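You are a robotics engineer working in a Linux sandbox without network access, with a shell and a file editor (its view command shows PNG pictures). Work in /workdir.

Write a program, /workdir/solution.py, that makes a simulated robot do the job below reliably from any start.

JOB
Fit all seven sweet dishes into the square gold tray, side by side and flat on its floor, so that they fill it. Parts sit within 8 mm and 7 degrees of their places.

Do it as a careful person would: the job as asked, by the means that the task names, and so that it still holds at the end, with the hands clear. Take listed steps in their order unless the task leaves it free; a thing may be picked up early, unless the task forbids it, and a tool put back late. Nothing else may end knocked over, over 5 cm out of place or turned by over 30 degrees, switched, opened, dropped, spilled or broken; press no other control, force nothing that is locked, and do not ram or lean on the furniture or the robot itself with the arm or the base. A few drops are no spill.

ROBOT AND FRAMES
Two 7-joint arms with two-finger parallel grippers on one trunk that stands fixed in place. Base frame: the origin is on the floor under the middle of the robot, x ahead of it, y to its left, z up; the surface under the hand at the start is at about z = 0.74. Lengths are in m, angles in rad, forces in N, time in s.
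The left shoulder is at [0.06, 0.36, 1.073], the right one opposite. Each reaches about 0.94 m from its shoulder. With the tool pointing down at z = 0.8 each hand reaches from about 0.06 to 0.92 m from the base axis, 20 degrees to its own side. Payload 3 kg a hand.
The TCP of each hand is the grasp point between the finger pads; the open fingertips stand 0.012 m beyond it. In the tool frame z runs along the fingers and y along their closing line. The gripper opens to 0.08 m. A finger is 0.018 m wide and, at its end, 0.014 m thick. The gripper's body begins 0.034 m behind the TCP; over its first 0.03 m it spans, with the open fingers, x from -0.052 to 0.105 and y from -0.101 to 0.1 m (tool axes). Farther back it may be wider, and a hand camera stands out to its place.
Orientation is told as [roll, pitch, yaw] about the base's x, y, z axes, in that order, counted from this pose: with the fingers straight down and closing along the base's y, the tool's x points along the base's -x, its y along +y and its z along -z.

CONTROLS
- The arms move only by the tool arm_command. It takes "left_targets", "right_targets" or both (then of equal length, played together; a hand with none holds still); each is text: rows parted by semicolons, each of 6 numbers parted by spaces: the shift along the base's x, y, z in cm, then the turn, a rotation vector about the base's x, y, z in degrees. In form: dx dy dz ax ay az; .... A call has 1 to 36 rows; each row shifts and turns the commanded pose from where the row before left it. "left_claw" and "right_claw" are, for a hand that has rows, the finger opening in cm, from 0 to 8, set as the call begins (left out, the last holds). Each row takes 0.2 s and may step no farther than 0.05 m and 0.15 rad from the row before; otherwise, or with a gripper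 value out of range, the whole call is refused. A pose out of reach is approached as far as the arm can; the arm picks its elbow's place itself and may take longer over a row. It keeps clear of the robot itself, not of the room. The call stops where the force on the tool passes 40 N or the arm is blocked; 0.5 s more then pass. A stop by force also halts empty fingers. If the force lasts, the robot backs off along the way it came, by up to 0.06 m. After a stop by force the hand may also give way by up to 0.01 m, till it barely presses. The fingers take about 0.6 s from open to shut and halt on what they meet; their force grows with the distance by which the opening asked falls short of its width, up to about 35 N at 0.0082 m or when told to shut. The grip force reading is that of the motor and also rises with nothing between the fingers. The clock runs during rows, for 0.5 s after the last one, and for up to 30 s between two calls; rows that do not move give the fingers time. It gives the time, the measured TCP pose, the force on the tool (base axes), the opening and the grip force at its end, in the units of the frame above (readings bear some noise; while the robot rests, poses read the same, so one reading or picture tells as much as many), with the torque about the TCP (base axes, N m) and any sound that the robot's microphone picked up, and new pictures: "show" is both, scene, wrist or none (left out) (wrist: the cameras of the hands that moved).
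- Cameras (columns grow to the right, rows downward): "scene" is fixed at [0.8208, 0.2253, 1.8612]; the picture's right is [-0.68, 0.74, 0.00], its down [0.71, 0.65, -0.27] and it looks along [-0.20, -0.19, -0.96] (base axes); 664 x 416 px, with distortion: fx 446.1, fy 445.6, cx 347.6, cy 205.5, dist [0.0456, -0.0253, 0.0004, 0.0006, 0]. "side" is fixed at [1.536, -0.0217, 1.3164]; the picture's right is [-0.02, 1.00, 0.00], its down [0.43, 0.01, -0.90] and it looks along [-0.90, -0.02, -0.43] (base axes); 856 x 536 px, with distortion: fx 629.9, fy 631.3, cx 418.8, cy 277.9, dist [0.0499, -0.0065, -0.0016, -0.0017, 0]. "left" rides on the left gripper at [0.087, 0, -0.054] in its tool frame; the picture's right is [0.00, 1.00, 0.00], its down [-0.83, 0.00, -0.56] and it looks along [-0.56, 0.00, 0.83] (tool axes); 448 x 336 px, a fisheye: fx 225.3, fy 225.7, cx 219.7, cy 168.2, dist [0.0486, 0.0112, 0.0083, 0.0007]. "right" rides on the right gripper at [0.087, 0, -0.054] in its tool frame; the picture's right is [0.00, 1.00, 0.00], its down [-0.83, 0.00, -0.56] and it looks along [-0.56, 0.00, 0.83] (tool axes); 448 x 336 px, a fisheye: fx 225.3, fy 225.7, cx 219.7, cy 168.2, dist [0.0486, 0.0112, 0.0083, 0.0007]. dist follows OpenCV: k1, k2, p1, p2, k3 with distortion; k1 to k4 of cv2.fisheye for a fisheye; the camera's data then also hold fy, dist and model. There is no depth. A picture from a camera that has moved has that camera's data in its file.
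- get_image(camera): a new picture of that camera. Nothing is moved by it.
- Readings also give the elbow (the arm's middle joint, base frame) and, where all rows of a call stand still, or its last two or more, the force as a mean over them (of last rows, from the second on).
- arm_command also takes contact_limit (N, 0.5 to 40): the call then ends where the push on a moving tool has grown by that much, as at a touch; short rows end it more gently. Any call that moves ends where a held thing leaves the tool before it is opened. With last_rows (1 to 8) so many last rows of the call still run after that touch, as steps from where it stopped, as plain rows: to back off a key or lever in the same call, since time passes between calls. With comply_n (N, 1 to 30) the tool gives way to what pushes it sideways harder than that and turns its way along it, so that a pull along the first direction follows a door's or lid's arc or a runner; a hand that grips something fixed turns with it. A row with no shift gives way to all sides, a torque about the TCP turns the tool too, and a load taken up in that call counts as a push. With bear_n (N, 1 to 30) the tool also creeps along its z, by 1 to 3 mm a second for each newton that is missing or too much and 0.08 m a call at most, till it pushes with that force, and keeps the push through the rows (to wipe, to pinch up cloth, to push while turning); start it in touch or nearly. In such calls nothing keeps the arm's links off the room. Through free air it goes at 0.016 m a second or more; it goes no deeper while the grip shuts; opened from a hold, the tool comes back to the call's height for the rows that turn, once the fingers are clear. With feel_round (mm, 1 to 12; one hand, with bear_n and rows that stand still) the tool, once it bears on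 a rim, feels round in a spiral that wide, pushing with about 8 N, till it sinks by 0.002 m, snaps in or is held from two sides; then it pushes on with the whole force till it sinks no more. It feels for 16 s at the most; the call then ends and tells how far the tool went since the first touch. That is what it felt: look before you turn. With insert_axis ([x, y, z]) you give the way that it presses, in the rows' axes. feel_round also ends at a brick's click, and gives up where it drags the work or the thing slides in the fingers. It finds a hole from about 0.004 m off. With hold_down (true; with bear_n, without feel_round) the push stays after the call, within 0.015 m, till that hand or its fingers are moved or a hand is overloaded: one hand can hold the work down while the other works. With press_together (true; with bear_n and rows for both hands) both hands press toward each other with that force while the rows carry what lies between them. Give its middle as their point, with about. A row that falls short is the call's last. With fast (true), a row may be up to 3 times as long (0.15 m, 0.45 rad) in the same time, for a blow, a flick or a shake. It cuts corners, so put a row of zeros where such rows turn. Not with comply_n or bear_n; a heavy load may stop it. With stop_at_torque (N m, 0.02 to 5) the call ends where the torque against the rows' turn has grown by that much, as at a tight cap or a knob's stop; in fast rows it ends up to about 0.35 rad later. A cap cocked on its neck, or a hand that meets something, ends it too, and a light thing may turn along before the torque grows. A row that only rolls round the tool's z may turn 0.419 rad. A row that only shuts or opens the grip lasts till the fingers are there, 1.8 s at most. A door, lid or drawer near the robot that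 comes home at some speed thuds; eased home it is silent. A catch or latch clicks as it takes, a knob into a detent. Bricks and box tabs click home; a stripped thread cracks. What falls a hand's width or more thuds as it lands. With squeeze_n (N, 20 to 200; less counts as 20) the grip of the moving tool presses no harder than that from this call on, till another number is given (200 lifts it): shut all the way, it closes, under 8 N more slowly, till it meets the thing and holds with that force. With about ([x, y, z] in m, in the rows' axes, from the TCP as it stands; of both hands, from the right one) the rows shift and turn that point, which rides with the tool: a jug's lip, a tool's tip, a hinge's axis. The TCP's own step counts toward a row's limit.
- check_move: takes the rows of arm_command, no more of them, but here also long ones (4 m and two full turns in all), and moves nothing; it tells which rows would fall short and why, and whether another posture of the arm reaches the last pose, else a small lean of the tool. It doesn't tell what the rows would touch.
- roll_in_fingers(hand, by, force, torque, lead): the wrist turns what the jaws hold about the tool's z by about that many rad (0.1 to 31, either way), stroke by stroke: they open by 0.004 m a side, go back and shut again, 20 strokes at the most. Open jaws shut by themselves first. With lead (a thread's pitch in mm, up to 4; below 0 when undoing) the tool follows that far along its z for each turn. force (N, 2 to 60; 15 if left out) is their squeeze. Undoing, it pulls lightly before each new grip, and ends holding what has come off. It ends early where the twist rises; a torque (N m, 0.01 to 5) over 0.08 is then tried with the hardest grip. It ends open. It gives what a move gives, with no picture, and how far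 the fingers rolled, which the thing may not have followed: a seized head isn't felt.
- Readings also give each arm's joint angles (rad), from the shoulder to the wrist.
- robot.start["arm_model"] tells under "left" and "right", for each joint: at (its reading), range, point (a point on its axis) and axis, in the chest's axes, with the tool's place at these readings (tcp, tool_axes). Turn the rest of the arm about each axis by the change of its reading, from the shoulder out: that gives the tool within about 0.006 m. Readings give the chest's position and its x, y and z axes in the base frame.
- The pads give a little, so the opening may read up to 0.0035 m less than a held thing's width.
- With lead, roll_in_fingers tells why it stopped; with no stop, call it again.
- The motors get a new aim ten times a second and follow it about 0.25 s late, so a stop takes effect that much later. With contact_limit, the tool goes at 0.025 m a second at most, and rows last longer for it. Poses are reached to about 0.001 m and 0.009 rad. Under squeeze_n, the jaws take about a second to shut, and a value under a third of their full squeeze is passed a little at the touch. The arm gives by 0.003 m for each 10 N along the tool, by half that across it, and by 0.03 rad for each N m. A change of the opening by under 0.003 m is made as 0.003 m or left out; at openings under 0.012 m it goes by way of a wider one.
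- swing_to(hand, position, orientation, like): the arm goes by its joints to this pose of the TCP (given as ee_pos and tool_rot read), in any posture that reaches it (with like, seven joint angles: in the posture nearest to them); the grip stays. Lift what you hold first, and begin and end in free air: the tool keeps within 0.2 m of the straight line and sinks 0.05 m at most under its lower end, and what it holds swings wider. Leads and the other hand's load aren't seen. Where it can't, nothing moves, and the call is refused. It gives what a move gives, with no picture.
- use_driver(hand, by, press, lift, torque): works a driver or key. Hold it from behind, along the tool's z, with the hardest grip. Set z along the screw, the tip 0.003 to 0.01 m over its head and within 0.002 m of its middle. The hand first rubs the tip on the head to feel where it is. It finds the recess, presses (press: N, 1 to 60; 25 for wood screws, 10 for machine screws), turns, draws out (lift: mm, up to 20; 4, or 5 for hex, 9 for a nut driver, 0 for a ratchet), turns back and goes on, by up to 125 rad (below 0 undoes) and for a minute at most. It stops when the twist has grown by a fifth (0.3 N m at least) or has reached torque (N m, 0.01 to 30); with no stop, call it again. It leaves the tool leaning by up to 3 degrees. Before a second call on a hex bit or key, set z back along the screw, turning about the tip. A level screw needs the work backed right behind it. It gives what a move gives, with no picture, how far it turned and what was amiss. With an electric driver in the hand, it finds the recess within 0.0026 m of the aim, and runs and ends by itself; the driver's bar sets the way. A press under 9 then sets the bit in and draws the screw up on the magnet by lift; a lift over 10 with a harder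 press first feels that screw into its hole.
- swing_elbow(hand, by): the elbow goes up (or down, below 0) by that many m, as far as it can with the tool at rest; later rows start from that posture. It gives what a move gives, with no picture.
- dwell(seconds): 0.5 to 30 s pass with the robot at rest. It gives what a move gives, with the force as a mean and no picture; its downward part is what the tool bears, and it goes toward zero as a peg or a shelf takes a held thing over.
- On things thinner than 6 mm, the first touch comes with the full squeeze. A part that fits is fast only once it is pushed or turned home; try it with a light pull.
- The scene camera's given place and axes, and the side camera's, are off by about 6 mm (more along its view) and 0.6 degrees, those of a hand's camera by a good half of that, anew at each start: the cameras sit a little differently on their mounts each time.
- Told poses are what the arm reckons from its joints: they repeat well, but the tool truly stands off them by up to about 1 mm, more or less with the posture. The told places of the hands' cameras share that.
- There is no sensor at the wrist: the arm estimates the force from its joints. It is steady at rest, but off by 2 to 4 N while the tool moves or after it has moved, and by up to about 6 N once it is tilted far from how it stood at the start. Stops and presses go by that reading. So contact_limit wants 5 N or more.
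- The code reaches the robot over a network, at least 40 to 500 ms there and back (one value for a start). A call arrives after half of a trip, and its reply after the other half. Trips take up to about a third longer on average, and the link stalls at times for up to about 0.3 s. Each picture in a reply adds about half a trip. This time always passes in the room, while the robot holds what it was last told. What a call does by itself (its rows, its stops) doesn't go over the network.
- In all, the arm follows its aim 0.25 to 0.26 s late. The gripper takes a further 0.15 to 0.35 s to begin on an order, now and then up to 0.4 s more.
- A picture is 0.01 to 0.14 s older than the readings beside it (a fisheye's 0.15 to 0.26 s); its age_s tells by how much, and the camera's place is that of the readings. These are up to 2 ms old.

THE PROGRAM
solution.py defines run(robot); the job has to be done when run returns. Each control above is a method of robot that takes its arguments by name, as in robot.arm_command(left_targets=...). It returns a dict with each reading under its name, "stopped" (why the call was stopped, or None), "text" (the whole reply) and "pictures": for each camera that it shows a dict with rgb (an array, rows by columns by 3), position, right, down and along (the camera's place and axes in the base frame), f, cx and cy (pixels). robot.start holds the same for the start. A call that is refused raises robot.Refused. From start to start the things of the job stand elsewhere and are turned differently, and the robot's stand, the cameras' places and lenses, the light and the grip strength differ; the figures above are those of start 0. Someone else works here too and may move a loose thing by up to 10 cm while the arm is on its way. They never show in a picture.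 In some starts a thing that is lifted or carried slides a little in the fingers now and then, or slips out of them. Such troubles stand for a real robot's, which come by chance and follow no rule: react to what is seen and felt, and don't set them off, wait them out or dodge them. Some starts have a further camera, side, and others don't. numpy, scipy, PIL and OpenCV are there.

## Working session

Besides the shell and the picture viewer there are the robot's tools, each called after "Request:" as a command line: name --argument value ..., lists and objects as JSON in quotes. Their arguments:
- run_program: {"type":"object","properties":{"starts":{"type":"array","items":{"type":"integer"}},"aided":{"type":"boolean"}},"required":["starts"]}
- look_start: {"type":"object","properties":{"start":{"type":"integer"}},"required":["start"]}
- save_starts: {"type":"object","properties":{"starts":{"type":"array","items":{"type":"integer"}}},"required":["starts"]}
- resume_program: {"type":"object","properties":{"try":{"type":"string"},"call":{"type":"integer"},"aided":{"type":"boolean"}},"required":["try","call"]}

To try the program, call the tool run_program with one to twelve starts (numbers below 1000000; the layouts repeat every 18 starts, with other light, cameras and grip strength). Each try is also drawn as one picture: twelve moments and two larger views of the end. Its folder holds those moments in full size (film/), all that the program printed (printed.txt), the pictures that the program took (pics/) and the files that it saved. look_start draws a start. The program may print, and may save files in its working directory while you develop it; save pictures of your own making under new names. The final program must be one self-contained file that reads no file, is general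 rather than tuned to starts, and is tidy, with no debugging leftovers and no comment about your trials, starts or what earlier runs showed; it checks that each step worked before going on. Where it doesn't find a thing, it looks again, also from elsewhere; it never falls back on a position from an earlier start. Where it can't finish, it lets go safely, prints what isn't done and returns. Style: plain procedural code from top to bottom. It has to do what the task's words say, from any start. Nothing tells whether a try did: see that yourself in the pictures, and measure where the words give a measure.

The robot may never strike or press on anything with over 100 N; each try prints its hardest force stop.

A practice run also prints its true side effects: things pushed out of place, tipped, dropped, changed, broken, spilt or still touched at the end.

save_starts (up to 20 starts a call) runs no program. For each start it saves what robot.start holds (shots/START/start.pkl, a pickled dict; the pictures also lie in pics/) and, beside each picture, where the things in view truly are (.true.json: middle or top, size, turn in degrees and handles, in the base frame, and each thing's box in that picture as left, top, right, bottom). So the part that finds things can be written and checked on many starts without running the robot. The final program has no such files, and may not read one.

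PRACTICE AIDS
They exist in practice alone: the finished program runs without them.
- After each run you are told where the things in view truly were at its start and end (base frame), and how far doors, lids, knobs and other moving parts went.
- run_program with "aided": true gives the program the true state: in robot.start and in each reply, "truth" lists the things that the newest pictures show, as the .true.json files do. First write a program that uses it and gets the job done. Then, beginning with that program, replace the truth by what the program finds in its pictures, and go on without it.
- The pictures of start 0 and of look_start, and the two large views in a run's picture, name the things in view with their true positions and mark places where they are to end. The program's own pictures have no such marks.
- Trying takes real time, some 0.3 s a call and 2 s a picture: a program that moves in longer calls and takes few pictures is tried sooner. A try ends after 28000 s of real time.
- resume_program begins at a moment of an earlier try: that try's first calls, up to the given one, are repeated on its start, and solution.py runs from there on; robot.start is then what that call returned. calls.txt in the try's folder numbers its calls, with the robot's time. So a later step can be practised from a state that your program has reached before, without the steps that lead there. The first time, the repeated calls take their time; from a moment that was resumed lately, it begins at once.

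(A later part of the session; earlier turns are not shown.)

```bash
cd /workdir; sed -n 960,1410p dev/core.py
```

```text
    return True


def stray_spot(job, thing, views, place):
    """The patch of colour on the table near a place that no other thing accounts for; if there is none, that place."""
    points = plane_points(pose_at((*place[:2], job['table'] + 0.012)), (0.28, 0.28), 0.005)
    colours = np.array([sample(view['image'], project(view, points)) for view in views])
    colourfulness = np.ptp(colours, axis=-1) / (colours.max(-1) + 0.1)
    coloured = np.isfinite(colourfulness).any(0) & (np.nan_to_num(colourfulness, nan=1).min(0) > 0.12)
    for other in others_than(job, thing):
        outside = distance_outside(points[..., :2].reshape(-1, 2), footprint(other['kind'], other['pose']))
        coloured &= outside.reshape(coloured.shape) > 0.015
    score = cv2.blur(np.float32(coloured), (7, 7)) - 2 * cv2.blur(np.float32(coloured), (41, 41))
    score -= 15 * ((points[..., :2] - place[:2]) ** 2).sum(-1)
    return points.reshape(-1, 3)[score.argmax()] if score.max() > 0.1 else place


def search(job, thing):
    """Look for a lost thing from above its last place, from all round it, then everywhere; tells if it is found."""
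    def refind(views, place, tumbled=True):
        if thing is job['tray']:
            return refind_tray(job, views, place)
        return refind_dish(job, thing, views, place, tumbled)

    place = thing['pose'][:3, 3]
    views = views_of(job, place, 0.21, (-0.7, 0.7))
    if refind(views, place):
        return True
    if job['held']:
        return refind(views_of(job, place, 0.21, (-1.4, 0, 1.4)), place)
    for back, shift in ((0.08, 0.0), (0.11, 0.2), (0.11, -0.2)):
        spot = place if shift < 0 else stray_spot(job, thing, views, place)
        views = views_of(job, spot, 0.18, np.linspace(-3.2, 1.65, 7) + shift, back)
        if refind(views, spot):
            return True
    views = sweep(job, 0.2)
    return any(refind(views, (x, y), False) for x in (0.42, 0.6, 0.78) for y in (-0.4, -0.18, 0.04, 0.26, 0.48))


# ---------------------------------------------------------------- planning

def slot_poses(job, quarter_turns):
    """The seven slots in the tray's frame: mirrored to suit the slanted dish, and turned."""
    mirror = -1 if any(dish['kind'] == 'back-slanted' for dish in job['dishes']) else 1
    spread = 1 + (TRAY_HALF - TRAY_WALL - 2 * UNIT) / (2 * UNIT) / 2
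    return [(kind, flat_pose(0, 0, 0, quarter_turns * np.pi / 2)
             @ flat_pose(mirror * x * UNIT * spread, y * UNIT * spread, TRAY_FLOOR, mirror * np.radians(yaw)))
            for kind, x, y, yaw in SLOTS]


def grasp_pose(quarter_turns, pitch=0.0, roll=0.0):
    """The tool's pose in a dish's frame, with the pads on two faces of the knob."""
    return tool_down((0, 0, KNOB_Z), quarter_turns * np.pi / 2, pitch) @ pose_at(turn=(roll, 0, 0))


def pose_cost(job, hand, tool, knobs):
    """How ill a pose of the tool suits an arm; from 100 on it is out of reach or would touch something."""
    lengths = [stretch(hand, pose) for pose in (tool, raised(tool, CARRY))]
    if max(lengths) > ARM_LENGTH - 0.003 or abs(spin(hand, tool)) > SPIN_RANGE - 0.15:
        return 100.0
    wrist = apply(tool, np.array([0, 0, -WRIST_BACK]))
    if np.linalg.norm([tool[:2, 3], wrist[:2]] - parking_pose(job, OTHER_HAND[hand])[:2, 3], axis=1).min() < 0.28:
        return 100.0
    cost = 2 * max(0, 1 - (ARM_LENGTH - max(lengths)) / 0.025) + 0.3 * max(lengths)
    cost += 3 * max(0, abs(spin(hand, tool)) - 1.9) ** 2 + 0.05 * spin(hand, tool) ** 2
    points = apply(tool, HAND_POINTS)
    if len(job['obstacles']):
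        clear = np.linalg.norm(points[:, None, :2] - job['obstacles'], axis=2).min()
        cost += 10 * max(0, 1 - clear / 0.04) ** 2 + 100 * (clear < 0.012)
    for top in knobs:
        cost += 100 * ((np.linalg.norm(points[:, :2] - top[:2], axis=1) < 0.03) & (points[:, 2] < top[2] + 0.003)).any()
    beyond = np.abs(points[:, 1] - job['middle']).max() - 0.5  # room that no view has shown to be free
    return cost + 40 * max(0, beyond)


def knob_tops(poses):
    return [apply(pose, np.array([0, 0, KNOB_Z + KNOB / 2])) for pose in poses]


def grasp_options(job, dish, goals, neighbours):
    """Ways to take a dish to one of the goals, the best first."""
    around = knob_tops([other['pose'] for other in job['dishes'] if other is not dish])
    ahead = knob_tops(neighbours)
    options = []
    for hand, quarter, pitch in itertools.product(HANDS, range(4), np.radians([0, -7, 7, -13, 13, -19, 19, -25, 25])):
        taking, roll = min((pose_cost(job, hand, dish['pose'] @ grasp_pose(quarter, pitch, roll), around)
                            + 50 * abs(roll), roll) for roll in np.radians([0, -3, 3, -6, 6, -9, 9]))
        if taking >= 100:
            continue
        for goal, turn in itertools.product(goals, range(SYMMETRY[dish['kind']])):
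            goal = goal @ flat_pose(0, 0, 0, 2 * np.pi * turn / SYMMETRY[dish['kind']])
            cost = taking + pose_cost(job, hand, goal @ grasp_pose(quarter, pitch), ahead) + 10 * abs(pitch)
            cost += 8 * dish['failed'].count((hand, quarter))
            cost += 2 * ((dish['kind'], quarter) == ('small', 1))  # the camera would see little of it but its long side
            if cost < 100:
                options.append({'cost': cost, 'hand': hand, 'quarter': quarter, 'goal': goal,
                                'grasp': grasp_pose(quarter, pitch, roll), 'hold': grasp_pose(quarter, pitch)})
    return sorted(options, key=lambda option: option['cost'])


def headroom(job, tool, dish, rims):
    """How clear the open hand stays, coming straight down to a pose: of the table, other knobs and these rims."""
    points = np.vstack([apply(thing['pose'], EDGES[thing['kind']]['point']) for thing in rims]
                       + knob_tops([other['pose'] for other in job['dishes'] if other is not dish]))
    local = np.vstack([apply(inverse(raised(tool, by)), points) for by in np.arange(0, 0.1, 0.01)])[:, None]
    corners = np.array([corner for box in HAND_BOXES for corner in itertools.product(*box.T)])
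    return min(np.maximum(HAND_BOXES[:, 0] - local, local - HAND_BOXES[:, 1]).max(2).min(),
               apply(tool, corners)[:, 2].min() - ground_at(job, tool[:3, 3]))


def righting_options(job, dish):
    """Ways to take a dish that leans or lies on its side, by two faces or two edges of its knob, the best first."""
    options = []
    for quarter, pitch, back in itertools.product(np.arange(0, 4, 0.5), np.radians(range(-60, 81, 5)), (0.003, 0.007)):
        grasp = grasp_pose(quarter, pitch) @ pose_at((0, 0, -back))
        tool = dish['pose'] @ grasp
        lean = tilt_of(tool @ DOWN)
        room = headroom(job, tool, dish, [job['tray']] + job['dishes']) if lean < 0.7 else 0
        for hand in HANDS:
            cost = pose_cost(job, hand, tool, []) + 5 * lean ** 2 + 3 * (pitch - 0.2) ** 2 + 600 * back
            cost += 3 * (quarter % 1) + 8 * dish['failed'].count((hand, quarter)) + 5 * max(0, 1 - room / 0.01)
            if room > 0.002 and cost < 100:
                options.append({'cost': cost, 'hand': hand, 'quarter': quarter, 'grasp': grasp, 'hold': grasp})
    return sorted(options, key=lambda option: option['cost'])


def choose_slots(job):
    """Give each dish its slot, in that turn of the pattern which suits the arms best."""
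    dishes = sorted(job['dishes'], key=lambda dish: SET.index(family(dish)))
    plans = []
    for quarter_turns in range(4):
        slots = slot_poses(job, quarter_turns)
        places = [job['tray']['pose'] @ pose for _, pose in slots]
        costs = {}
        for (i, dish), (j, (kind, _)) in itertools.product(enumerate(dishes), enumerate(slots)):
            if family(dish) == kind:
                options = grasp_options(job, dish, [places[j]], places[:j] + places[j + 1:])
                costs[i, j] = options[0]['cost'] if options else 30
                costs[i, j] += 2 * apart(dish['pose'], places[j])[0]
        for order in itertools.permutations(range(len(slots))):
            if all(pair in costs for pair in enumerate(order)):
                plans.append((sum(costs[pair] for pair in enumerate(order)), [slots[j][1] for j in order]))
    for dish, slot in zip(dishes, min(plans, key=lambda plan: plan[0])[1]):
        dish['slot'] = slot
    job['dishes'] = dishes


def best_place(job, dish):
    """The pose in the tray that leaves most room round this dish and those to come, and the gap round it."""
    into_tray = inverse(job['tray']['pose'])
    fixed = [footprint(other['kind'], into_tray @ other['pose']) for other in job['dishes']
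             if other['seated'] and other is not dish]
    loose = [dish] + [other for other in job['dishes'] if not other['seated'] and other is not dish]

    def poses(shifts):
        return [pose_at((x / 1000, y / 1000, 0)) @ other['slot'] @ flat_pose(0, 0, 0, yaw / 60)
                for other, (x, y, yaw) in zip(loose, shifts.reshape(-1, 3))]

    def gaps(foot, neighbours):
        return np.concatenate([TRAY_HALF - TRAY_WALL - np.abs(foot).ravel()]
                              + [distance_outside(foot, other) for other in neighbours]
                              + [distance_outside(other, foot) for other in neighbours])

    def crowding(shifts):
        feet = [footprint(other['kind'], pose) for other, pose in zip(loose, poses(shifts))]
        all_gaps = np.concatenate([gaps(foot, fixed + feet[:i]) for i, foot in enumerate(feet)])
        return np.log(np.exp(-all_gaps / 0.0006).sum()) + 0.002 * shifts @ shifts

    pose = poses(minimize(crowding, np.zeros(3 * len(loose)), options={'maxiter': 15, 'eps': 1e-3}).x)[0]
    return pose, gaps(footprint(dish['kind'], pose), fixed).min()


def free_places(job, dish):
    """Poses on the table with room all round for a dish, the nearest to the arms' middle first."""
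    low, high = job['area']
    others = others_than(job, dish)
    spots = itertools.product(np.arange(low[0], high[0], 0.04), np.arange(low[1], high[1], 0.04))
    for x, y in sorted(spots, key=lambda spot: np.hypot(spot[0] - 0.56, (spot[1] - job['middle']) / 2)):
        for yaw in np.arange(8) * np.pi / 4:
            place = {'kind': dish['kind'], 'pose': flat_pose(x, y, job['table'], yaw)}
            foot = footprint(dish['kind'], place['pose'])
            if ((foot > low).all() and (foot < high).all() and clearance(place, others) > 0.015
                    and (distance_outside(job['obstacles'], foot) > 0.03).all()):
                yield place['pose']


# ---------------------------------------------------------------- handling a dish

def carry_height(job, dish, goal):
    """The height for a dish's origin on its way: more where it hangs tilted or would pass close to an obstacle."""
    way = np.linspace(dish['pose'][:2, 3], goal[:2, 3], 30)
    radius = np.linalg.norm(FOOT[dish['kind']], axis=1).max()
    close = len(job['obstacles']) and np.linalg.norm(way[:, None] - job['obstacles'], axis=2).min() < radius + 0.02
    return job['table'] + (0.125 if close else CARRY) + radius * np.sin(min(tilt_of(dish['pose']), np.pi / 2))


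def choose_grasp(job, dish, options):
    """The best of these ways to take a dish, and bring it to its goal, that the arm says it can follow."""
    for option in options[:12]:
        height = carry_height(job, dish, option.get('goal', dish['pose'])) + KNOB_Z
        taking = dish['pose'] @ option['grasp']
        way = [at_level(taking, height), taking, at_level(taking, height)]
        if 'goal' in option:
            way += [at_level(option['goal'] @ option['hold'], height), option['goal'] @ option['hold']]
        park(job, OTHER_HAND[option['hand']])
        if can_follow(job, option['hand'], way):
            return option
    return None


def pick(job, dish, option):
    """Take a dish by its knob, after a last look at it; tells whether it is in the fingers."""
    hand, grasp, flat = option['hand'], option['grasp'], stands(job, dish)
    dish['failed'].append((hand, option['quarter']))
    if not travel(job, hand, raised(dish['pose'] @ grasp, 0.032)):
        return False
    seen = confirm(job, dish, [look(job, hand)], *((SLIDING, WIDE) if flat else (FREE / 10, NARROW)))
    if seen is False or flat and not seen:
        print(f"The {dish['kind']} dish is no longer seen where it was.")
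        dish['failed'].clear()
        lose(dish)
        return False
    above = raised(dish['pose'] @ grasp, 0.032)
    if apart(above, job['aim'][hand])[0] > 0.003 and not move(job, hand, above):
        return False
    if not creep(job, hand, dish['pose'] @ grasp, 0.003):
        lose(dish)
        return False
    error = inverse(tool_pose(job, hand)) @ dish['pose'] @ grasp
    set_fingers(job, hand, 0)
    if not holds_knob(job, hand):
        lose(dish)
        return False
    # The pads centre the knob and square it up; only what lies in their plane is left of the error.
    error = pose_at(error[:3, 3] * (1, 0, 1), turn_of(error) * (0, 1, 0))
    dish.update(hand=hand, grip=error @ inverse(option['hold']), seated=False, failed=[])
    job['held'] = dish
    unhook(job, dish)
    return True


def still_held(job, dish):
    """Tells whether a dish is still in the fingers, and keeps its pose up to date."""
    if job['held'] is dish:
        dish['pose'] = tool_pose(job, dish['hand']) @ dish['grip']
        if not holds_knob(job, dish['hand']):
            print(f"The {dish['kind']} dish slipped out of the fingers.")
            job['held'] = None
            lose(dish)
    return job['held'] is dish


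def unhook(job, dish):
    """Draw the held dish out from under any other dish's knob that stands over its rim."""
    rim = apply(dish['pose'], EDGES[dish['kind']]['point'])
    for top in knob_tops([other['pose'] for other in job['dishes'] if other is not dish]):
        if ((np.linalg.norm(rim[:, :2] - top[:2], axis=1) < 0.014) & (rim[:, 2] < top[2] - KNOB / 2)).any():
            away = -apply(inverse(dish['pose']), top) * (1, 1, 0)
            clear = dish['pose'] @ pose_at(0.018 * away / np.linalg.norm(away))
            creep(job, dish['hand'], clear @ inverse(dish['grip']))
            return


def carry(job, dish, goal):
    """Lift the held dish and take it above a pose; tells whether it got there."""
    hand, height = dish['hand'], carry_height(job, dish, goal)
    there = (rise(job, hand, height + KNOB_Z) and holds_knob(job, hand)
             and move(job, hand, at_level(goal, height) @ inverse(dish['grip'])))
    return still_held(job, dish) and there


def measure_grip(job, dish, view):
    """See how the held dish sits in the fingers, where it may have slid or swung."""
    tool, others = view['tool'], others_than(job, dish)
    best = best_fit(job, dish['kind'], [tool @ dish['grip']], [view], IN_FINGERS, WIDE, others, tool)
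    for doubt, slide, swings in ((0.85, 0.0015, [0]), (0.7, 0.006, np.radians(range(-24, 25, 8)))):
        if best['support'] < doubt:
            poses = [tool @ pose_at((x, 0, z), (0, swing, 0)) @ dish['grip']
                     for x, z, swing in itertools.product((-slide, 0, slide), (-slide, 0, slide), swings)]
            slid = best_fit(job, dish['kind'], poses, [view], IN_FINGERS, WIDE, others, tool, least_points=30)
            best = slid if slid['support'] > best['support'] + 0.1 else best
    if best['support'] > SURE:
        dish.update(pose=best['pose'], grip=inverse(tool) @ best['pose'])


def lower(job, dish, goal, step):
    """Line the held dish up over a pose and creep down to it; tells whether it got there untouched."""
    hand, target = dish['hand'], goal @ inverse(dish['grip'])
    above = at_level(target, max(job['aim'][hand][2, 3], target[2, 3]))
    there = move(job, hand, above, 0.01) and creep(job, hand, target, step)
    return still_held(job, dish) and there


def look_while_lowering(job, dish):
    """Measure the held dish, the tray and the dishes in it; tells whether all are accounted for."""
    view = look(job, dish['hand'])
    if not still_held(job, dish):
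        return False
    measure_grip(job, dish, view)
    return watch_tray(job, [view])


def set_in_tray(job, dish, turn):
    """Bring the held dish down on the tray's floor in steps, with a look after each; tells whether it got there."""
    def goal(height):
        return raised(job['tray']['pose'] @ best_place(job, dish)[0] @ turn, height)

    for _ in range(4):
        if (carry(job, dish, job['tray']['pose'] @ dish['slot'] @ turn) and look_while_lowering(job, dish)
                and lower(job, dish, goal(DISH_HEIGHT + 0.007), 0.004) and look_while_lowering(job, dish)):
            lower(job, dish, goal(-0.0003), 0.002)
            if still_held(job, dish):
                measure_grip(job, dish, look(job, dish['hand']))
                if stands(job, dish):
                    return True
        if not still_held(job, dish) or any(other['lost'] for other in job['dishes']):
            return False
        if job['tray']['lost'] and not search(job, job['tray']):
            return False
    return False


def leaning(dish, place):
    """The pose in which to let the held dish go on a place: flat, or on one edge if the hand would lie too low."""
    tool = place @ inverse(dish['grip'])
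    pitch = np.arctan2(tool[2, 0], -tool[2, 2])
    pose = pose_at(place[:3, 3], tool[:3, 1] * (np.clip(pitch, -0.5, 0.8) - pitch)) @ pose_at(turn=turn_of(place))
    return raised(pose, place[2, 3] - underside(dish['kind'], pose)[0])


def put_down(job, dish):
    """Set the held dish on a free part of the table or, failing that, on what lies below it."""
    hand, tried = dish['hand'], []
    for place in itertools.islice(free_places(job, dish), 200):
        if len(tried) == 4 or not still_held(job, dish):
            break
        tool = leaning(dish, place) @ inverse(dish['grip'])
        if (all(apart(place, other)[0] > 0.07 for other in tried) and pose_cost(job, hand, tool, []) < 3
                and headroom(job, tool, dish, others_than(job, dish)) > 0.005
                and can_follow(job, hand, [raised(tool, CARRY), tool])):
            tried.append(place)
            if carry(job, dish, leaning(dish, place)):
                measure_grip(job, dish, look(job, hand))
                lower(job, dish, raised(leaning(dish, place), -0.0003), 0.003)
                if still_held(job, dish) and underside(dish['kind'], dish['pose'])[0] < job['table'] + 0.006:
                    return
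    if still_held(job, dish):
        lower(job, dish, leaning(dish, levelled(job, dish['pose'])), 0.002)


def let_go(job, dish):
    """Open the fingers, rise and see how the dish stands."""
    hand = dish['hand']
    job['held'] = None
    set_fingers(job, hand, OPENING_CM)
    rise(job, hand, job['aim'][hand][2, 3] + 0.06)
    if not dish['lost']:
        dish['pose'] = levelled(job, dish['pose'])
        view = look(job, hand)
        if confirm(job, dish, [view], SLIDING, NARROW):
            dish['seated'] = is_in_slot(job, dish)
        else:
            lose(dish)
        watch_tray(job, [view])


def bring(job, dish):
    """One attempt to take a dish to its slot. If it is tilted, or the arms can't, it goes to a free place first."""
    slot = job['tray']['pose'] @ dish['slot']
    seated = [other['pose'] for other in job['dishes'] if other['seated']]
    if stands(job, dish):
        direct = choose_grasp(job, dish, grasp_options(job, dish, [slot], seated))
        places = [] if direct else list(itertools.islice(free_places(job, dish), 32))
        option = direct or choose_grasp(job, dish, grasp_options(job, dish, places, seated))
    else:
        direct, option = None, choose_grasp(job, dish, righting_options(job, dish))
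    dish['stuck'] = option is None
    if dish['stuck']:
        return
    if not pick(job, dish, option):
        set_fingers(job, option['hand'], OPENING_CM)
    else:
        if not (direct and set_in_tray(job, dish, inverse(slot) @ option['goal'])):
            put_down(job, dish)
        let_go(job, dish)


# ---------------------------------------------------------------- the job

def next_dish(job):
    """The dish to move next: one astray in the tray, a tilted one, one that crowds the next, or else the next."""
    waiting = [dish for dish in job['dishes'] if not dish['seated']]
    if not waiting:
        return None
    dish = min(waiting, key=lambda dish: (clearance(dish, [job['tray']]) > 0, dish['stuck'], stands(job, dish)))
    seated = [other for other in job['dishes'] if other['seated'] and other['tries'] < 4]
    if seated and stands(job, dish) and clearance(dish, [job['tray']]) > 0 and best_place(job, dish)[1] < 0.001:
        return max(seated, key=lambda other: apart(other['pose'], job['tray']['pose'] @ other['slot'])[0])
    return dish


def inspect(job):
    """Look at the tray from three sides, and see that each dish in it lies level on the floor and in its slot."""
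    views = views_of(job, job['tray']['pose'][:3, 3], 0.19, (-1.2, 0, 1.2))
    if not watch_tray(job, views):
        return False
    seated = [dish for dish in job['dishes'] if dish['seated']]
    for dish in seated:
        seen = best_fit(job, dish['kind'], [dish['pose']], views, FREE, NARROW, others_than(job, dish))
        if seen['support'] < SURE or not is_in_slot(job, {**dish, **seen}):
            print(f"The {dish['kind']} dish is not seen flat in its slot.")
            lose(dish)
    return all(dish['seated'] for dish in seated)


def fill_tray(job):
    """Work till all dishes are seen in their slots; gives None then, else what kept the job from being finished."""
    inspections = 0
    while inspections < 5:
        for thing in [job['tray']] + job['dishes']:
            if thing['lost'] and not search(job, thing):
                return 'the tray is not found' if thing is job['tray'] else f"the {thing['kind']} dish is not found"
        dish = next_dish(job)
        if dish is None:
            inspections += 1
            if inspect(job):
                return None
        elif dish['tries'] < 8:
            dish['tries'] += 1
            bring(job, dish)
        else:
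            return f"the {dish['kind']} dish could not be {'reached' if dish['stuck'] else 'put in its slot'}"
    return 'not all dishes are seen flat in their slots'


def run(robot):
    job = {'robot': robot, 'reading': robot.start, 'table': TABLE_Z, 'middle': 0.09, 'dishes': [], 'held': None}
    job['aim'] = {hand: tool_pose(job, hand) for hand in HANDS}
    for hand in HANDS:
        set_fingers(job, hand, OPENING_CM)
    if not any(survey(job, yaw) for yaw in (0.0, 0.45, -0.45)):
        report = 'Not done: the tray and the seven dishes were not all found, so nothing was moved.'
    else:
        choose_slots(job)
        hindrance = fill_tray(job)
        left_out = ', '.join(dish['kind'] for dish in job['dishes'] if not dish['seated'])
        report = (f'Not done: {hindrance}. Dishes not in their places: {left_out}.' if hindrance
                  else 'Done: all seven dishes lie flat in the tray, side by side.')
    for hand in HANDS:
        park(job, hand)
    print(report)
```

```bash
cd /workdir; cat dev/mk_resume.py; diff <(head -1410 solution.py) dev/core.py && echo same; sed -n 255,270p runs/017_start32/calls.txt | cut -c1-200; sed -n 1411,1512p solution.py | cut -c1-200
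```

```text
import sys, pickle, base64, glob
sys.path.insert(0,'/workdir/dev')
from util import *
run,k=sys.argv[1],int(sys.argv[2]); when=sys.argv[3] if len(sys.argv)>3 else 'before'
job=job_of(load(run)[k],when); st=pickle.load(open(sorted(glob.glob('/workdir/shots/*/start.pkl'))[0],'rb'))
for d in job['dishes']: d['failed']=[]; d.setdefault('stuck',False)
blob=base64.b64encode(pickle.dumps((job,{k:st[k] for k in ('arm_model','chest position')}))).decode()
src=open('/workdir/dev/core.py').read()+open('/workdir/dev/wrap.py').read()+'''
def _run(robot):
    import base64
    job, extra = _pk.loads(base64.b64decode(%r))
    robot.start = {**extra, **robot.start}
    job.update(robot=robot, reading=robot.start); _JOB['job'] = job
    job['aim'] = {hand: tool_pose(job, hand) for hand in HANDS}
    print('Done:', fill_tray(job))
    for hand in HANDS: park(job, hand)
''' % blob
open('/workdir/solution.py','w').write(src)
same
255 494.9 s arm_command
256 495.2 s get_image
257 498.6 s swing_to
258 500.0 s arm_command
259 500.3 s get_image
260 502.4 s swing_to
261 503.9 s arm_command
262 504.2 s get_image
263 519.7 s swing_to
264 520.0 s check_move
265 523.1 s swing_to
266 524.7 s arm_command
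267 525.0 s get_image
268 528.7 s arm_command
269 530.1 s arm_command
270 530.5 s check_move


# ================= development wrapper (never part of the final program)
import pickle as _pk, time as _tm, traceback as _tb, copy as _cp
_LOG = []
_TRACE = []
import builtins as _bi
def print(*a):
    line = ' '.join(str(x) for x in a); _TRACE.append(line)
    if any(k in line for k in ('passed its limit', 'REFUSED', 'STOPPED', 'SLID', 'SOUND', 'The ', 'There ', 'one:', 'CPU', 'Traceback', 'gap')): _bi.print(line[:170] if 'Traceback' not in line else li
_run, _look, _move, _confirm, _best_fit, _measure_grip = run, look, move, confirm, best_fit, measure_grip
def _fmt(p): return '(%.4f %.4f %.4f yaw %.1f tilt %.1f)' % (*p[:3, 3], np.degrees(yaw_of(p)), np.degrees(tilt_of(p)))
def _state(job):
    return _cp.deepcopy({k: job.get(k) for k in ('tray', 'dishes', 'mount', 'table', 'obstacles', 'area', 'held', 'middle')})
_JOB = {}
def look(job, camera):
    _JOB['job'] = job
    if _LOG: _LOG[-1]['after'] = _state(job)
    v = _look(job, camera)
    import sys as _s
    who = _s._getframe(1).f_code.co_name
    _LOG.append({'view': {k: x for k, x in v.items() if k != 'image'}, 'before': _state(job), 't': job['reading']['t'], 'truth': _JOB.get('truth'), 'who': who})
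    if who not in ('sweep', 'circle_tray'): print('  look', len(_LOG) - 1, who, camera, 't', job['reading']['t'])
    return v
def move(job, hand, goal, step=0.04, **o):
    if 'hook' in globals(): hook(job, hand, goal, step, o)
    ok = _move(job, hand, goal, step, **o)
    r = job['reading']
    if not ok or o:
        t = tool_pose(job, hand)
        print('  move', hand, 't', r['t'], 'ok' if ok else 'FAILED', 'err', np.round((t - goal)[:3, 3] * 1000, 1), '%.2f deg' % np.degrees(apart(t, goal)[1]), 'at', r[hand + '_ee_pos'], 'F', r[hand + 
    snd = [l for l in r['text'].split('\n') if 'sound' in l or 'heard' in l]
    if snd: print('  SOUND', snd)
    return ok
def best_fit(*a, **k):
    b = _best_fit(*a, **k); _JOB['s'] = (b['support'], b['points'], len(a[2])); return b
def confirm(job, thing, views, play, reaches):
    last = thing['pose']; ok = _confirm(job, thing, views, play, reaches)
    d = (thing['pose'] - last)[:3, 3] * 1000
    if ok is not True or play is not RESTING or np.abs(d).max() > 1.0 or _JOB['s'][0] < 0.75:
        if _JOB['s'][1] >= 20 or play is not RESTING or thing['kind'] == 'tray':
            print('    confirm', thing['kind'], ok, '%.2f n %d' % _JOB['s'][:2], 'd', np.round(d, 1), '%.1f' % np.degrees(yaw_of(inverse(last) @ thing['pose'])))
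    return ok
def measure_grip(job, dish, view):
    last = dish['grip']; _measure_grip(job, dish, view)
    e = dish['grip'] @ inverse(last)
    big = np.abs(e[:3, 3]).max() > 0.0015 or np.abs(turn_of(e)).max() > 0.025
    print('    grip', dish['kind'], '%.2f n %d starts %d' % _JOB['s'], 'd', np.round(e[:3, 3] * 1000, 1), np.round(np.degrees(turn_of(e)), 1), 'SLID' if big else '')
def _traced(name, show):
    f = globals().get(name)
    if f is None: return
    def g(*a, **k):
        t = _tm.process_time(); r = f(*a, **k)
        out = show(a, r)
        if out is not None: print(name, '%.1fs' % (_tm.process_time() - t), out)
        return r
    globals()[name] = g
_traced('survey', lambda a, r: '%s table %.4f mounts %s obstacles %d\n' % (r, a[0]['table'], {h: np.round(np.r_[m[:3] * 1000, np.degrees(m[3:])], 2).tolist() for h, m in a[0]['mount'].items()}, len(a[
_traced('choose_slots', lambda a, r: '')
_traced('choose_grasp', lambda a, r: '%s options %d %s' % (a[1]['kind'], len(a[2]), r and '%s q %.1f cost %.1f pitch %.0f lean %.0f spin %.0f' % (r['hand'], r['quarter'], r['cost'], np.degrees(np.arct
_traced('best_place', lambda a, r: '%s gap %.1f mm' % (a[1]['kind'], r[1] * 1000) if r[1] < 0.002 else None)
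_traced('search', lambda a, r: '%s %s %s sup %.2f' % (a[1]['kind'], r, _fmt(a[1]['pose']), _JOB['s'][0]))
_traced('stands', lambda a, r: None if a[0]['held'] is not a[1] else '%s %s' % (r, np.round(np.percentile(apply(a[1]['pose'], at_height(FOOT[a[1]['kind']], 0))[:, 2] - ground_at(a[0], a[1]['pose'][:3,
_traced('put_down', lambda a, r: a[1]['kind'])
_traced('inspect', lambda a, r: r)
_traced('bring', lambda a, r: '=== %s seated %s lost %s %s' % (a[1]['kind'], a[1]['seated'], a[1]['lost'], _fmt(a[1]['pose'])))
_watch = watch_tray
def watch_tray(job, views):
    last = job['tray']['pose']; r = _watch(job, views); d = (job['tray']['pose'] - last)[:2, 3] * 1000
    if np.abs(d).max() > 0.8: print('    tray shift', np.round(d, 1))
    return r
class _Robot:
    def __init__(s, r): s.r = r; s.start = r.start; s.Refused = r.Refused
    def __getattr__(s, n):
        def f(**k):
            try: out = getattr(s.r, n)(**k)
            except s.Refused as e:
                print('  REFUSED', n, str(e)[:300]); raise
            if n == 'swing_to' and out['stopped']: print('  SWING STOPPED', out['stopped'], out[k['hand'] + '_ee_pos'], out[k['hand'] + '_elbow'])
            if n != 'check_move' and 'right_elbow' in out: _JOB['elbow'] = min(_JOB.get('elbow', (0, 0)), (out['right_elbow'][1], out['t']))
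            if n == 'get_image': _JOB['truth'] = out.get('truth')
            if n == 'check_move' and 'short' in out['text']: print('  check:', out['text'][:260])
            return out
        return f
def run(robot):
    try:
        _run(_Robot(robot))
    except Exception:
        print(_tb.format_exc())
    if _LOG: _LOG[-1]['after'] = _state(_JOB['job'])
    _pk.dump(_LOG, open('log.pkl', 'wb'))
    print('CPU %.0f s' % _tm.process_time(), 'elbow', _JOB.get('elbow'))
    open('trace.txt', 'w').write('\n'.join(_TRACE))

def _run(robot):
    import base64
    job, extra = _pk.loads(base64.b64decode('gASVkCUAAAAAAAB9lCiMBHRyYXmUfZQojARraW5klGgBjARwb3NllIwWbnVtcHkuX2NvcmUubXVsdGlhcnJheZSMDF9yZWNvbnN0cnVjdJSTlIwFbnVtcHmUjAduZGFycmF5lJOUSwCFlEMBYpSHlFKUKEs
    robot.start = {**extra, **robot.start}
    job.update(robot=robot, reading=robot.start); _JOB['job'] = job
    job['aim'] = {hand: tool_pose(job, hand) for hand in HANDS}
    print('Done:', fill_tray(job))
    for hand in HANDS: park(job, hand)
```

Request:
resume_program --try "017_start32" --call 263 --aided true

```text
start 32: the program ran to its end; ended at 884 s after 191 calls; force stops 0; side effects: none; picture: runs/019_start32/film.png
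truly, at the start (base frame, m): gold sweet tray middle [0.658, -0.002, 0.751], turned -83.0 degrees; large teal dish middle [0.667, 0.228, 0.767], turned 0.0 degrees; large teal dish middle [0.673, -0.209, 0.767], turned 179.0 degrees; cream dish middle [0.359, -0.28, 0.767], turned 113.0 degrees; slanted blue dish middle [0.802, -0.366, 0.767], turned -150.0 degrees; small pink dish middle [0.756, 0.351, 0.767], turned 52.0 degrees; square yellow dish middle [0.507, 0.423, 0.767], turned 167.0 degrees; small pink dish middle [0.447, 0.159, 0.767], turned -37.0 degrees
truly, at the end (base frame, m): gold sweet tray middle [0.658, -0.002, 0.751], turned -83.0 degrees; large teal dish middle [0.651, 0.056, 0.775], turned -173.0 degrees; large teal dish middle [0.602, -0.007, 0.775], turned -83.0 degrees; cream dish middle [0.751, -0.073, 0.775], turned -128.0 degrees; slanted blue dish middle [0.64, -0.088, 0.775], turned -173.0 degrees; small pink dish middle [0.661, -0.03, 0.775], turned 8.0 degrees; square yellow dish middle [0.713, 0.006, 0.775], turned 142.0 degrees; small pink dish middle [0.735, 0.065, 0.775], turned 97.0 degrees
The large dish is no longer seen in its place in the tray.
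The square dish doesn't stand flat: it is tilted by 0 degrees.
    grip large 0.99 n 200 starts 1 d [0.3 0.6 1. ] [-0.1 -2.1 -0.1] SLID
best_place 0.1s square gap 0.9 mm
best_place 0.1s square gap 0.9 mm
    grip small 0.93 n 48 starts 1 d [ 0.3 -0.1 -1.5] [ 0.1 -0.2 -0.1] SLID
Done: None
CPU 30 s elbow (-0.3251, 731.7)
```

```bash
cd /workdir; cat runs/019_start32/trace.txt | cut -c1-220 | head -150
```

```text
choose_grasp 0.0s square options 285 right q 3.0 cost 2.9 pitch 10 lean 21 spin -7
  look 0 pick right t 526.7
    confirm square True 0.82 n 108 d [-1.6  0.1  0.3] -0.6
  move right t 530.8 ok err [-0.5  0.3 -0.1] 0.29 deg at [0.5943, 0.0144, 0.8197] F [3.2, 0.2, 3.0] w 0.032 
  move right t 535.2 FAILED err [ 0.  -2.8 -2.7] 0.24 deg at [0.6024, 0.0255, 0.8255] F [2.3, -2.5, -3.3] w 0.0156 ["stopped in row 11 (right hand): the force on the tool changed by as much as was asked; the commanded po
  look 1 put_down right t 541.1
    grip square 0.77 n 105 starts 9 d [0.4 0.4 0.3] [-0.6 -0.3  0. ] 
  move right t 550.1 FAILED err [ 0.2  0.5 23.7] 0.31 deg at [0.4859, -0.0244, 0.8123] F [1.5, -1.1, -0.7] w 0.0156 ["stopped in row 30 (right hand): the force on the tool changed by as much as was asked; the commanded p
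  look 2 put_down right t 554.5
    grip square 0.84 n 110 starts 9 d [ 0.1 -0.1 -0.4] [ 0.1 -0.9  0.2] 
  move right t 562.0 FAILED err [ 0.7 -0.  23.3] 0.41 deg at [0.5659, 0.1745, 0.8115] F [3.0, 0.6, 0.0] w 0.0156 ["stopped in row 22 (right hand): the force on the tool changed by as much as was asked; the commanded pose
  look 3 put_down right t 566.8
    grip square 0.78 n 108 starts 9 d [-0.7 -0.   0.4] [ 0.   0.8 -0.1] 
  move right t 573.6 FAILED err [ 0.2 -1.1 32.5] 0.15 deg at [0.485, -0.1061, 0.8212] F [2.0, -2.1, 0.9] w 0.0156 ["stopped in row 19 (right hand): the force on the tool changed by as much as was asked; the commanded pos
  look 4 put_down right t 577.4
    grip square 0.82 n 120 starts 9 d [-0.4 -0.2  0.3] [0.2 0.8 0.3] 
  move right t 584.4 FAILED err [-0.1  0.3 27.7] 0.23 deg at [0.5246, -0.1844, 0.8167] F [2.0, -2.3, -1.8] w 0.0156 ["stopped in row 20 (right hand): the force on the tool changed by as much as was asked; the commanded p
  move right t 587.4 FAILED err [ 0.5 -0.6 26.3] 0.20 deg at [0.5251, -0.1851, 0.8156] F [2.8, -0.4, 0.4] w 0.0156 ["stopped in row 4 (right hand): the force on the tool changed by as much as was asked; the commanded pos
put_down 1.6s square
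  look 5 let_go right t 590.4
    confirm square False 0.28 n 189 d [0. 0. 0.] 0.0
    confirm large False 0.05 n 157 d [0. 0. 0.] -0.0
The large dish is no longer seen in its place in the tray.
bring 4.3s === square seated False lost True (0.5251 -0.1848 0.7397 yaw 45.1 tilt 0.0)
  look 6 views_of right t 597.0
  look 7 views_of right t 601.6
search 5.4s large True (0.5112 -0.1349 0.7397 yaw 121.8 tilt 0.0) sup 0.98
  look 8 views_of right t 611.1
  look 9 views_of right t 615.6
The square dish doesn't stand flat: it is tilted by 0 degrees.
search 4.7s square True (0.5183 -0.1863 0.7666 yaw -65.4 tilt 0.4) sup 0.82
choose_grasp 0.0s square options 223 right q 1.0 cost 2.0 pitch 5 lean 5 spin -41
  look 10 pick right t 626.1
    confirm square True 0.78 n 145 d [ 0.4  0.3 -1. ] 0.0
  move right t 630.1 ok err [-0.  -0.2 -0. ] 0.20 deg at [0.5185, -0.1864, 0.8145] F [2.3, 0.1, 2.0] w 0.0316 
  look 11 put_down right t 640.0
    grip square 0.94 n 108 starts 1 d [-1.  -0.1  0.3] [ 0.1  0.3 -0.1] 
  move right t 648.5 ok err [-0.4 -0.3  0.6] 0.40 deg at [0.5648, 0.1758, 0.7894] F [0.6, 0.6, 4.0] w 0.0156 
put_down 0.2s square
  look 12 let_go right t 651.4
    confirm square True 0.77 n 193 d [ 0.3  0.6 -0. ] 0.0
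    confirm large True 1.00 n 188 d [ 5.4 -0.3  0. ] -0.3
bring 2.7s === square seated False lost False (0.5643 0.1756 0.7397 yaw 135.2 tilt 0.0)
choose_grasp 0.0s large options 44 right q 3.0 cost 0.5 pitch 0 lean 0 spin -40
  look 13 pick right t 661.0
    confirm large True 1.00 n 238 d [-0.1  1.2  0. ] -0.1
  move right t 664.9 ok err [ 0.1 -0.1 -0.2] 0.07 deg at [0.5112, -0.1338, 0.7855] F [0.6, -1.6, 2.7] w 0.0316 
  look 14 look_while_lowering right t 673.4
    grip large 0.99 n 200 starts 1 d [0.3 0.6 1. ] [-0.1 -2.1 -0.1] SLID
  move right t 678.9 ok err [0.4 0.2 0.4] 0.32 deg at [0.5824, -0.0073, 0.8269] F [4.0, 1.0, -2.1] w 0.016 
  look 15 look_while_lowering right t 678.9
    grip large 0.93 n 224 starts 1 d [-0.2  0.1 -0. ] [0.  0.2 0. ] 
    confirm large True 0.64 n 117 d [-1.2  1.   0. ] 0.0
  move right t 685.8 ok err [-0.2 -0.1  0.6] 0.26 deg at [0.5821, -0.0049, 0.7948] F [1.5, 0.5, 1.6] w 0.016 
  look 16 set_in_tray right t 685.8
    grip large 0.98 n 180 starts 9 d [0.  0.1 0.6] [ 0.1 -0.6  0.1] 
stands 0.0s True [-0.9  0.6]
  look 17 let_go right t 689.7
    confirm large True 1.00 n 142 d [ 1.8  0.3 -0. ] 0.2
    confirm large True 1.00 n 86 d [ 1.3 -1.1  0. ] -0.1
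bring 1.9s === large seated True lost False (0.5837 -0.0049 0.7477 yaw -82.6 tilt 0.0)
best_place 0.1s square gap 0.9 mm
choose_grasp 0.0s large options 52 left q 0.0 cost 0.3 pitch 0 lean 0 spin -3
  look 18 pick left t 701.1
    confirm large True 0.90 n 161 d [ 1.8 -0.6 -0. ] -0.3
  move left t 705.0 ok err [0.2 0.1 0. ] 0.14 deg at [0.5857, -0.0055, 0.7937] F [-2.1, 0.1, 0.7] w 0.032 
  look 19 look_while_lowering left t 709.4
    grip large 0.97 n 175 starts 1 d [ 0.5  0.2 -0.2] [-0.5 -0.4 -0.2] 
    tray shift [2.1 0.5]
  move left t 715.0 ok err [ 0.1  0.2 -0.2] 0.20 deg at [0.5845, -0.0087, 0.8253] F [-1.1, 0.3, 0.0] w 0.016 
  look 20 look_while_lowering left t 715.0
    grip large 0.99 n 169 starts 1 d [-0.2 -0.   0. ] [0.  0.  0.1] 
  move left t 721.8 ok err [-0.  -0.5  0.7] 0.30 deg at [0.5846, -0.0094, 0.7939] F [0.3, -1.4, 2.7] w 0.016 
  look 21 set_in_tray left t 721.8
    grip large 0.88 n 131 starts 9 d [-0.3  0.1  0.5] [-0.3  0.5  0.2] 
stands 0.0s True [-0.9  0.5]
  look 22 let_go left t 725.7
    confirm large True 0.96 n 182 d [-0.1 -0.8 -0. ] 0.1
bring 1.6s === large seated True lost False (0.5848 -0.0096 0.7477 yaw -82.9 tilt 0.0)
best_place 0.1s square gap 0.9 mm
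choose_grasp 0.0s large options 52 left q 1.0 cost 0.3 pitch 0 lean 0 spin -12
  look 23 pick left t 731.7
    confirm large True 1.00 n 198 d [ 0.4 -0.2 -0. ] -0.0
  move left t 735.6 ok err [-0.4  0.1 -0.3] 0.22 deg at [0.6548, 0.0737, 0.7934] F [-0.4, 1.1, 2.1] w 0.032 
  look 24 look_while_lowering left t 740.1
    grip large 1.00 n 210 starts 1 d [-0.3  0.1 -0.5] [-0.2 -0.  -0.1] 
  move left t 745.7 ok err [-0.1  0.1 -0.1] 0.24 deg at [0.6489, 0.0736, 0.8248] F [-1.9, -1.2, 0.7] w 0.016 
  look 25 look_while_lowering left t 745.7
    grip large 1.00 n 192 starts 1 d [ 0.1  0.  -0.1] [-0.1  0.1 -0.1] 
  move left t 752.7 ok err [ 0.5 -0.2  1.1] 0.27 deg at [0.6493, 0.0728, 0.7936] F [-0.9, 0.0, 0.4] w 0.016 
  look 26 set_in_tray left t 752.7
    grip large 1.00 n 173 starts 1 d [-0.   0.   0.8] [ 0.1 -0.4 -0. ] 
stands 0.0s True [-0.5  0.4]
  look 27 let_go left t 756.1
    confirm large True 1.00 n 214 d [ 0.4  0.5 -0. ] -0.1
bring 1.2s === large seated True lost False (0.6501 0.0729 0.7477 yaw -172.8 tilt 0.0)
choose_grasp 0.0s square options 125 left q 2.0 cost 0.4 pitch 0 lean 0 spin 20
  look 28 pick left t 763.0
    confirm square True 0.90 n 150 d [ 2.1  0.1 -0. ] -0.1
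  move left t 766.9 ok err [-0.2 -0.3 -0.4] 0.12 deg at [0.5662, 0.1754, 0.7853] F [-1.2, 0.4, 2.2] w 0.032 
  look 29 look_while_lowering left t 772.6
    grip square 0.98 n 114 starts 1 d [-0.2  0.3  0.7] [-0.2 -0.2 -0.1] 
  move left t 778.2 ok err [-0.3  0.4  0.3] 0.29 deg at [0.7129, 0.0062, 0.8263] F [0.7, 0.5, 1.9] w 0.0156 
  look 30 look_while_lowering left t 778.2
    grip square 0.97 n 102 starts 1 d [ 0.1 -0.  -0.4] [ 0.1 -0.2 -0.1] 
  move left t 785.4 ok err [ 0.1 -0.2  0.5] 0.12 deg at [0.7135, 0.0057, 0.7938] F [-1.8, 2.3, 2.2] w 0.0156 
  look 31 set_in_tray left t 785.4
    grip square 0.98 n 95 starts 1 d [ 0.4 -0.1 -0. ] [ 0.2 -0.4  0.2] 
stands 0.0s True [-0.1  0.6]
  look 32 let_go left t 788.8
    confirm square True 0.95 n 121 d [0.1 0.7 0. ] -0.3
bring 1.7s === square seated True lost False (0.7137 0.0063 0.7477 yaw 141.9 tilt 0.0)
choose_grasp 0.0s small options 5 left q 0.0 cost 7.0 pitch -13 lean 13 spin 98
  look 33 pick left t 796.1
    confirm small True 1.00 n 97 d [0.5 0.4 0. ] 0.0
  move left t 800.2 ok err [-0.2 -0.1  0.1] 0.13 deg at [0.7619, 0.3467, 0.7856] F [0.4, 0.6, 1.2] w 0.032 
  look 34 look_while_lowering left t 806.7
    grip small 0.86 n 52 starts 1 d [ 0.5  0.1 -0.6] [-0.2 -0.5  0.1] 
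  move left t 812.7 ok err [ 0.  -0.2  0. ] 0.23 deg at [0.6628, -0.0372, 0.8253] F [0.6, 1.4, 1.9] w 0.0156 
  look 35 look_while_lowering left t 812.7
    grip small 0.88 n 49 starts 1 d [-0.3  0.2  0.9] [-0.1  0.4  0. ] 
  move left t 819.3 ok err [0.  0.3 0.1] 0.43 deg at [0.663, -0.037, 0.7938] F [-1.2, 0.8, 3.3] w 0.0156 
  look 36 set_in_tray left t 819.3
    grip small 0.93 n 48 starts 1 d [ 0.3 -0.1 -1.5] [ 0.1 -0.2 -0.1] SLID
stands 0.0s True [1.  1.3]
  look 37 let_go left t 822.7
    confirm small True 1.00 n 62 d [ 0.3 -0.7  0. ] 0.3
bring 1.4s === small seated True lost False (0.6627 -0.0379 0.7477 yaw 7.6 tilt 0.0)
choose_grasp 0.0s small options 19 left q 3.0 cost 0.4 pitch 0 lean 0 spin -54
  look 38 pick left t 831.7
    confirm small True 1.00 n 108 d [ 0.9 -0.6 -0. ] 0.2
  move left t 835.8 ok err [-0.1  0.1 -0.3] 0.18 deg at [0.4422, 0.1526, 0.7852] F [-0.3, 0.2, 1.5] w 0.032 
  look 39 look_while_lowering left t 843.8
    grip small 1.00 n 71 starts 1 d [ 0.   0.1 -0.4] [-0.  -0.6 -0. ] 
  move left t 849.3 ok err [-0.3 -0.2 -0.1] 0.34 deg at [0.7433, 0.0657, 0.8248] F [-0.3, -0.5, 0.7] w 0.0156 
  look 40 look_while_lowering left t 849.3
    grip small 1.00 n 71 starts 1 d [-0.1  0.4  0.1] [-0.1 -0.1 -0. ] 
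  move left t 855.9 ok err [0.2 0.1 1. ] 0.20 deg at [0.7437, 0.0659, 0.7937] F [1.2, -0.7, 3.6] w 0.0156 
  look 41 set_in_tray left t 855.9
    grip small 0.98 n 71 starts 1 d [ 0.1 -0.   0.4] [-0.  -0.1 -0. ] 
stands 0.0s True [0.2 0.4]
  look 42 let_go left t 859.5
    confirm small True 0.89 n 90 d [-0.5 -0.1 -0. ] -0.1
bring 1.0s === small seated True lost False (0.7433 0.0661 0.7477 yaw 97.2 tilt 0.0)
  look 43 views_of right t 869.9
  look 44 views_of right t 874.3
  look 45 views_of right t 878.6
    confirm square True 0.74 n 399 d [-0.1 -0.   0. ] 0.3
    tray shift [-0.9  0.3]
inspect 2.2s True
```

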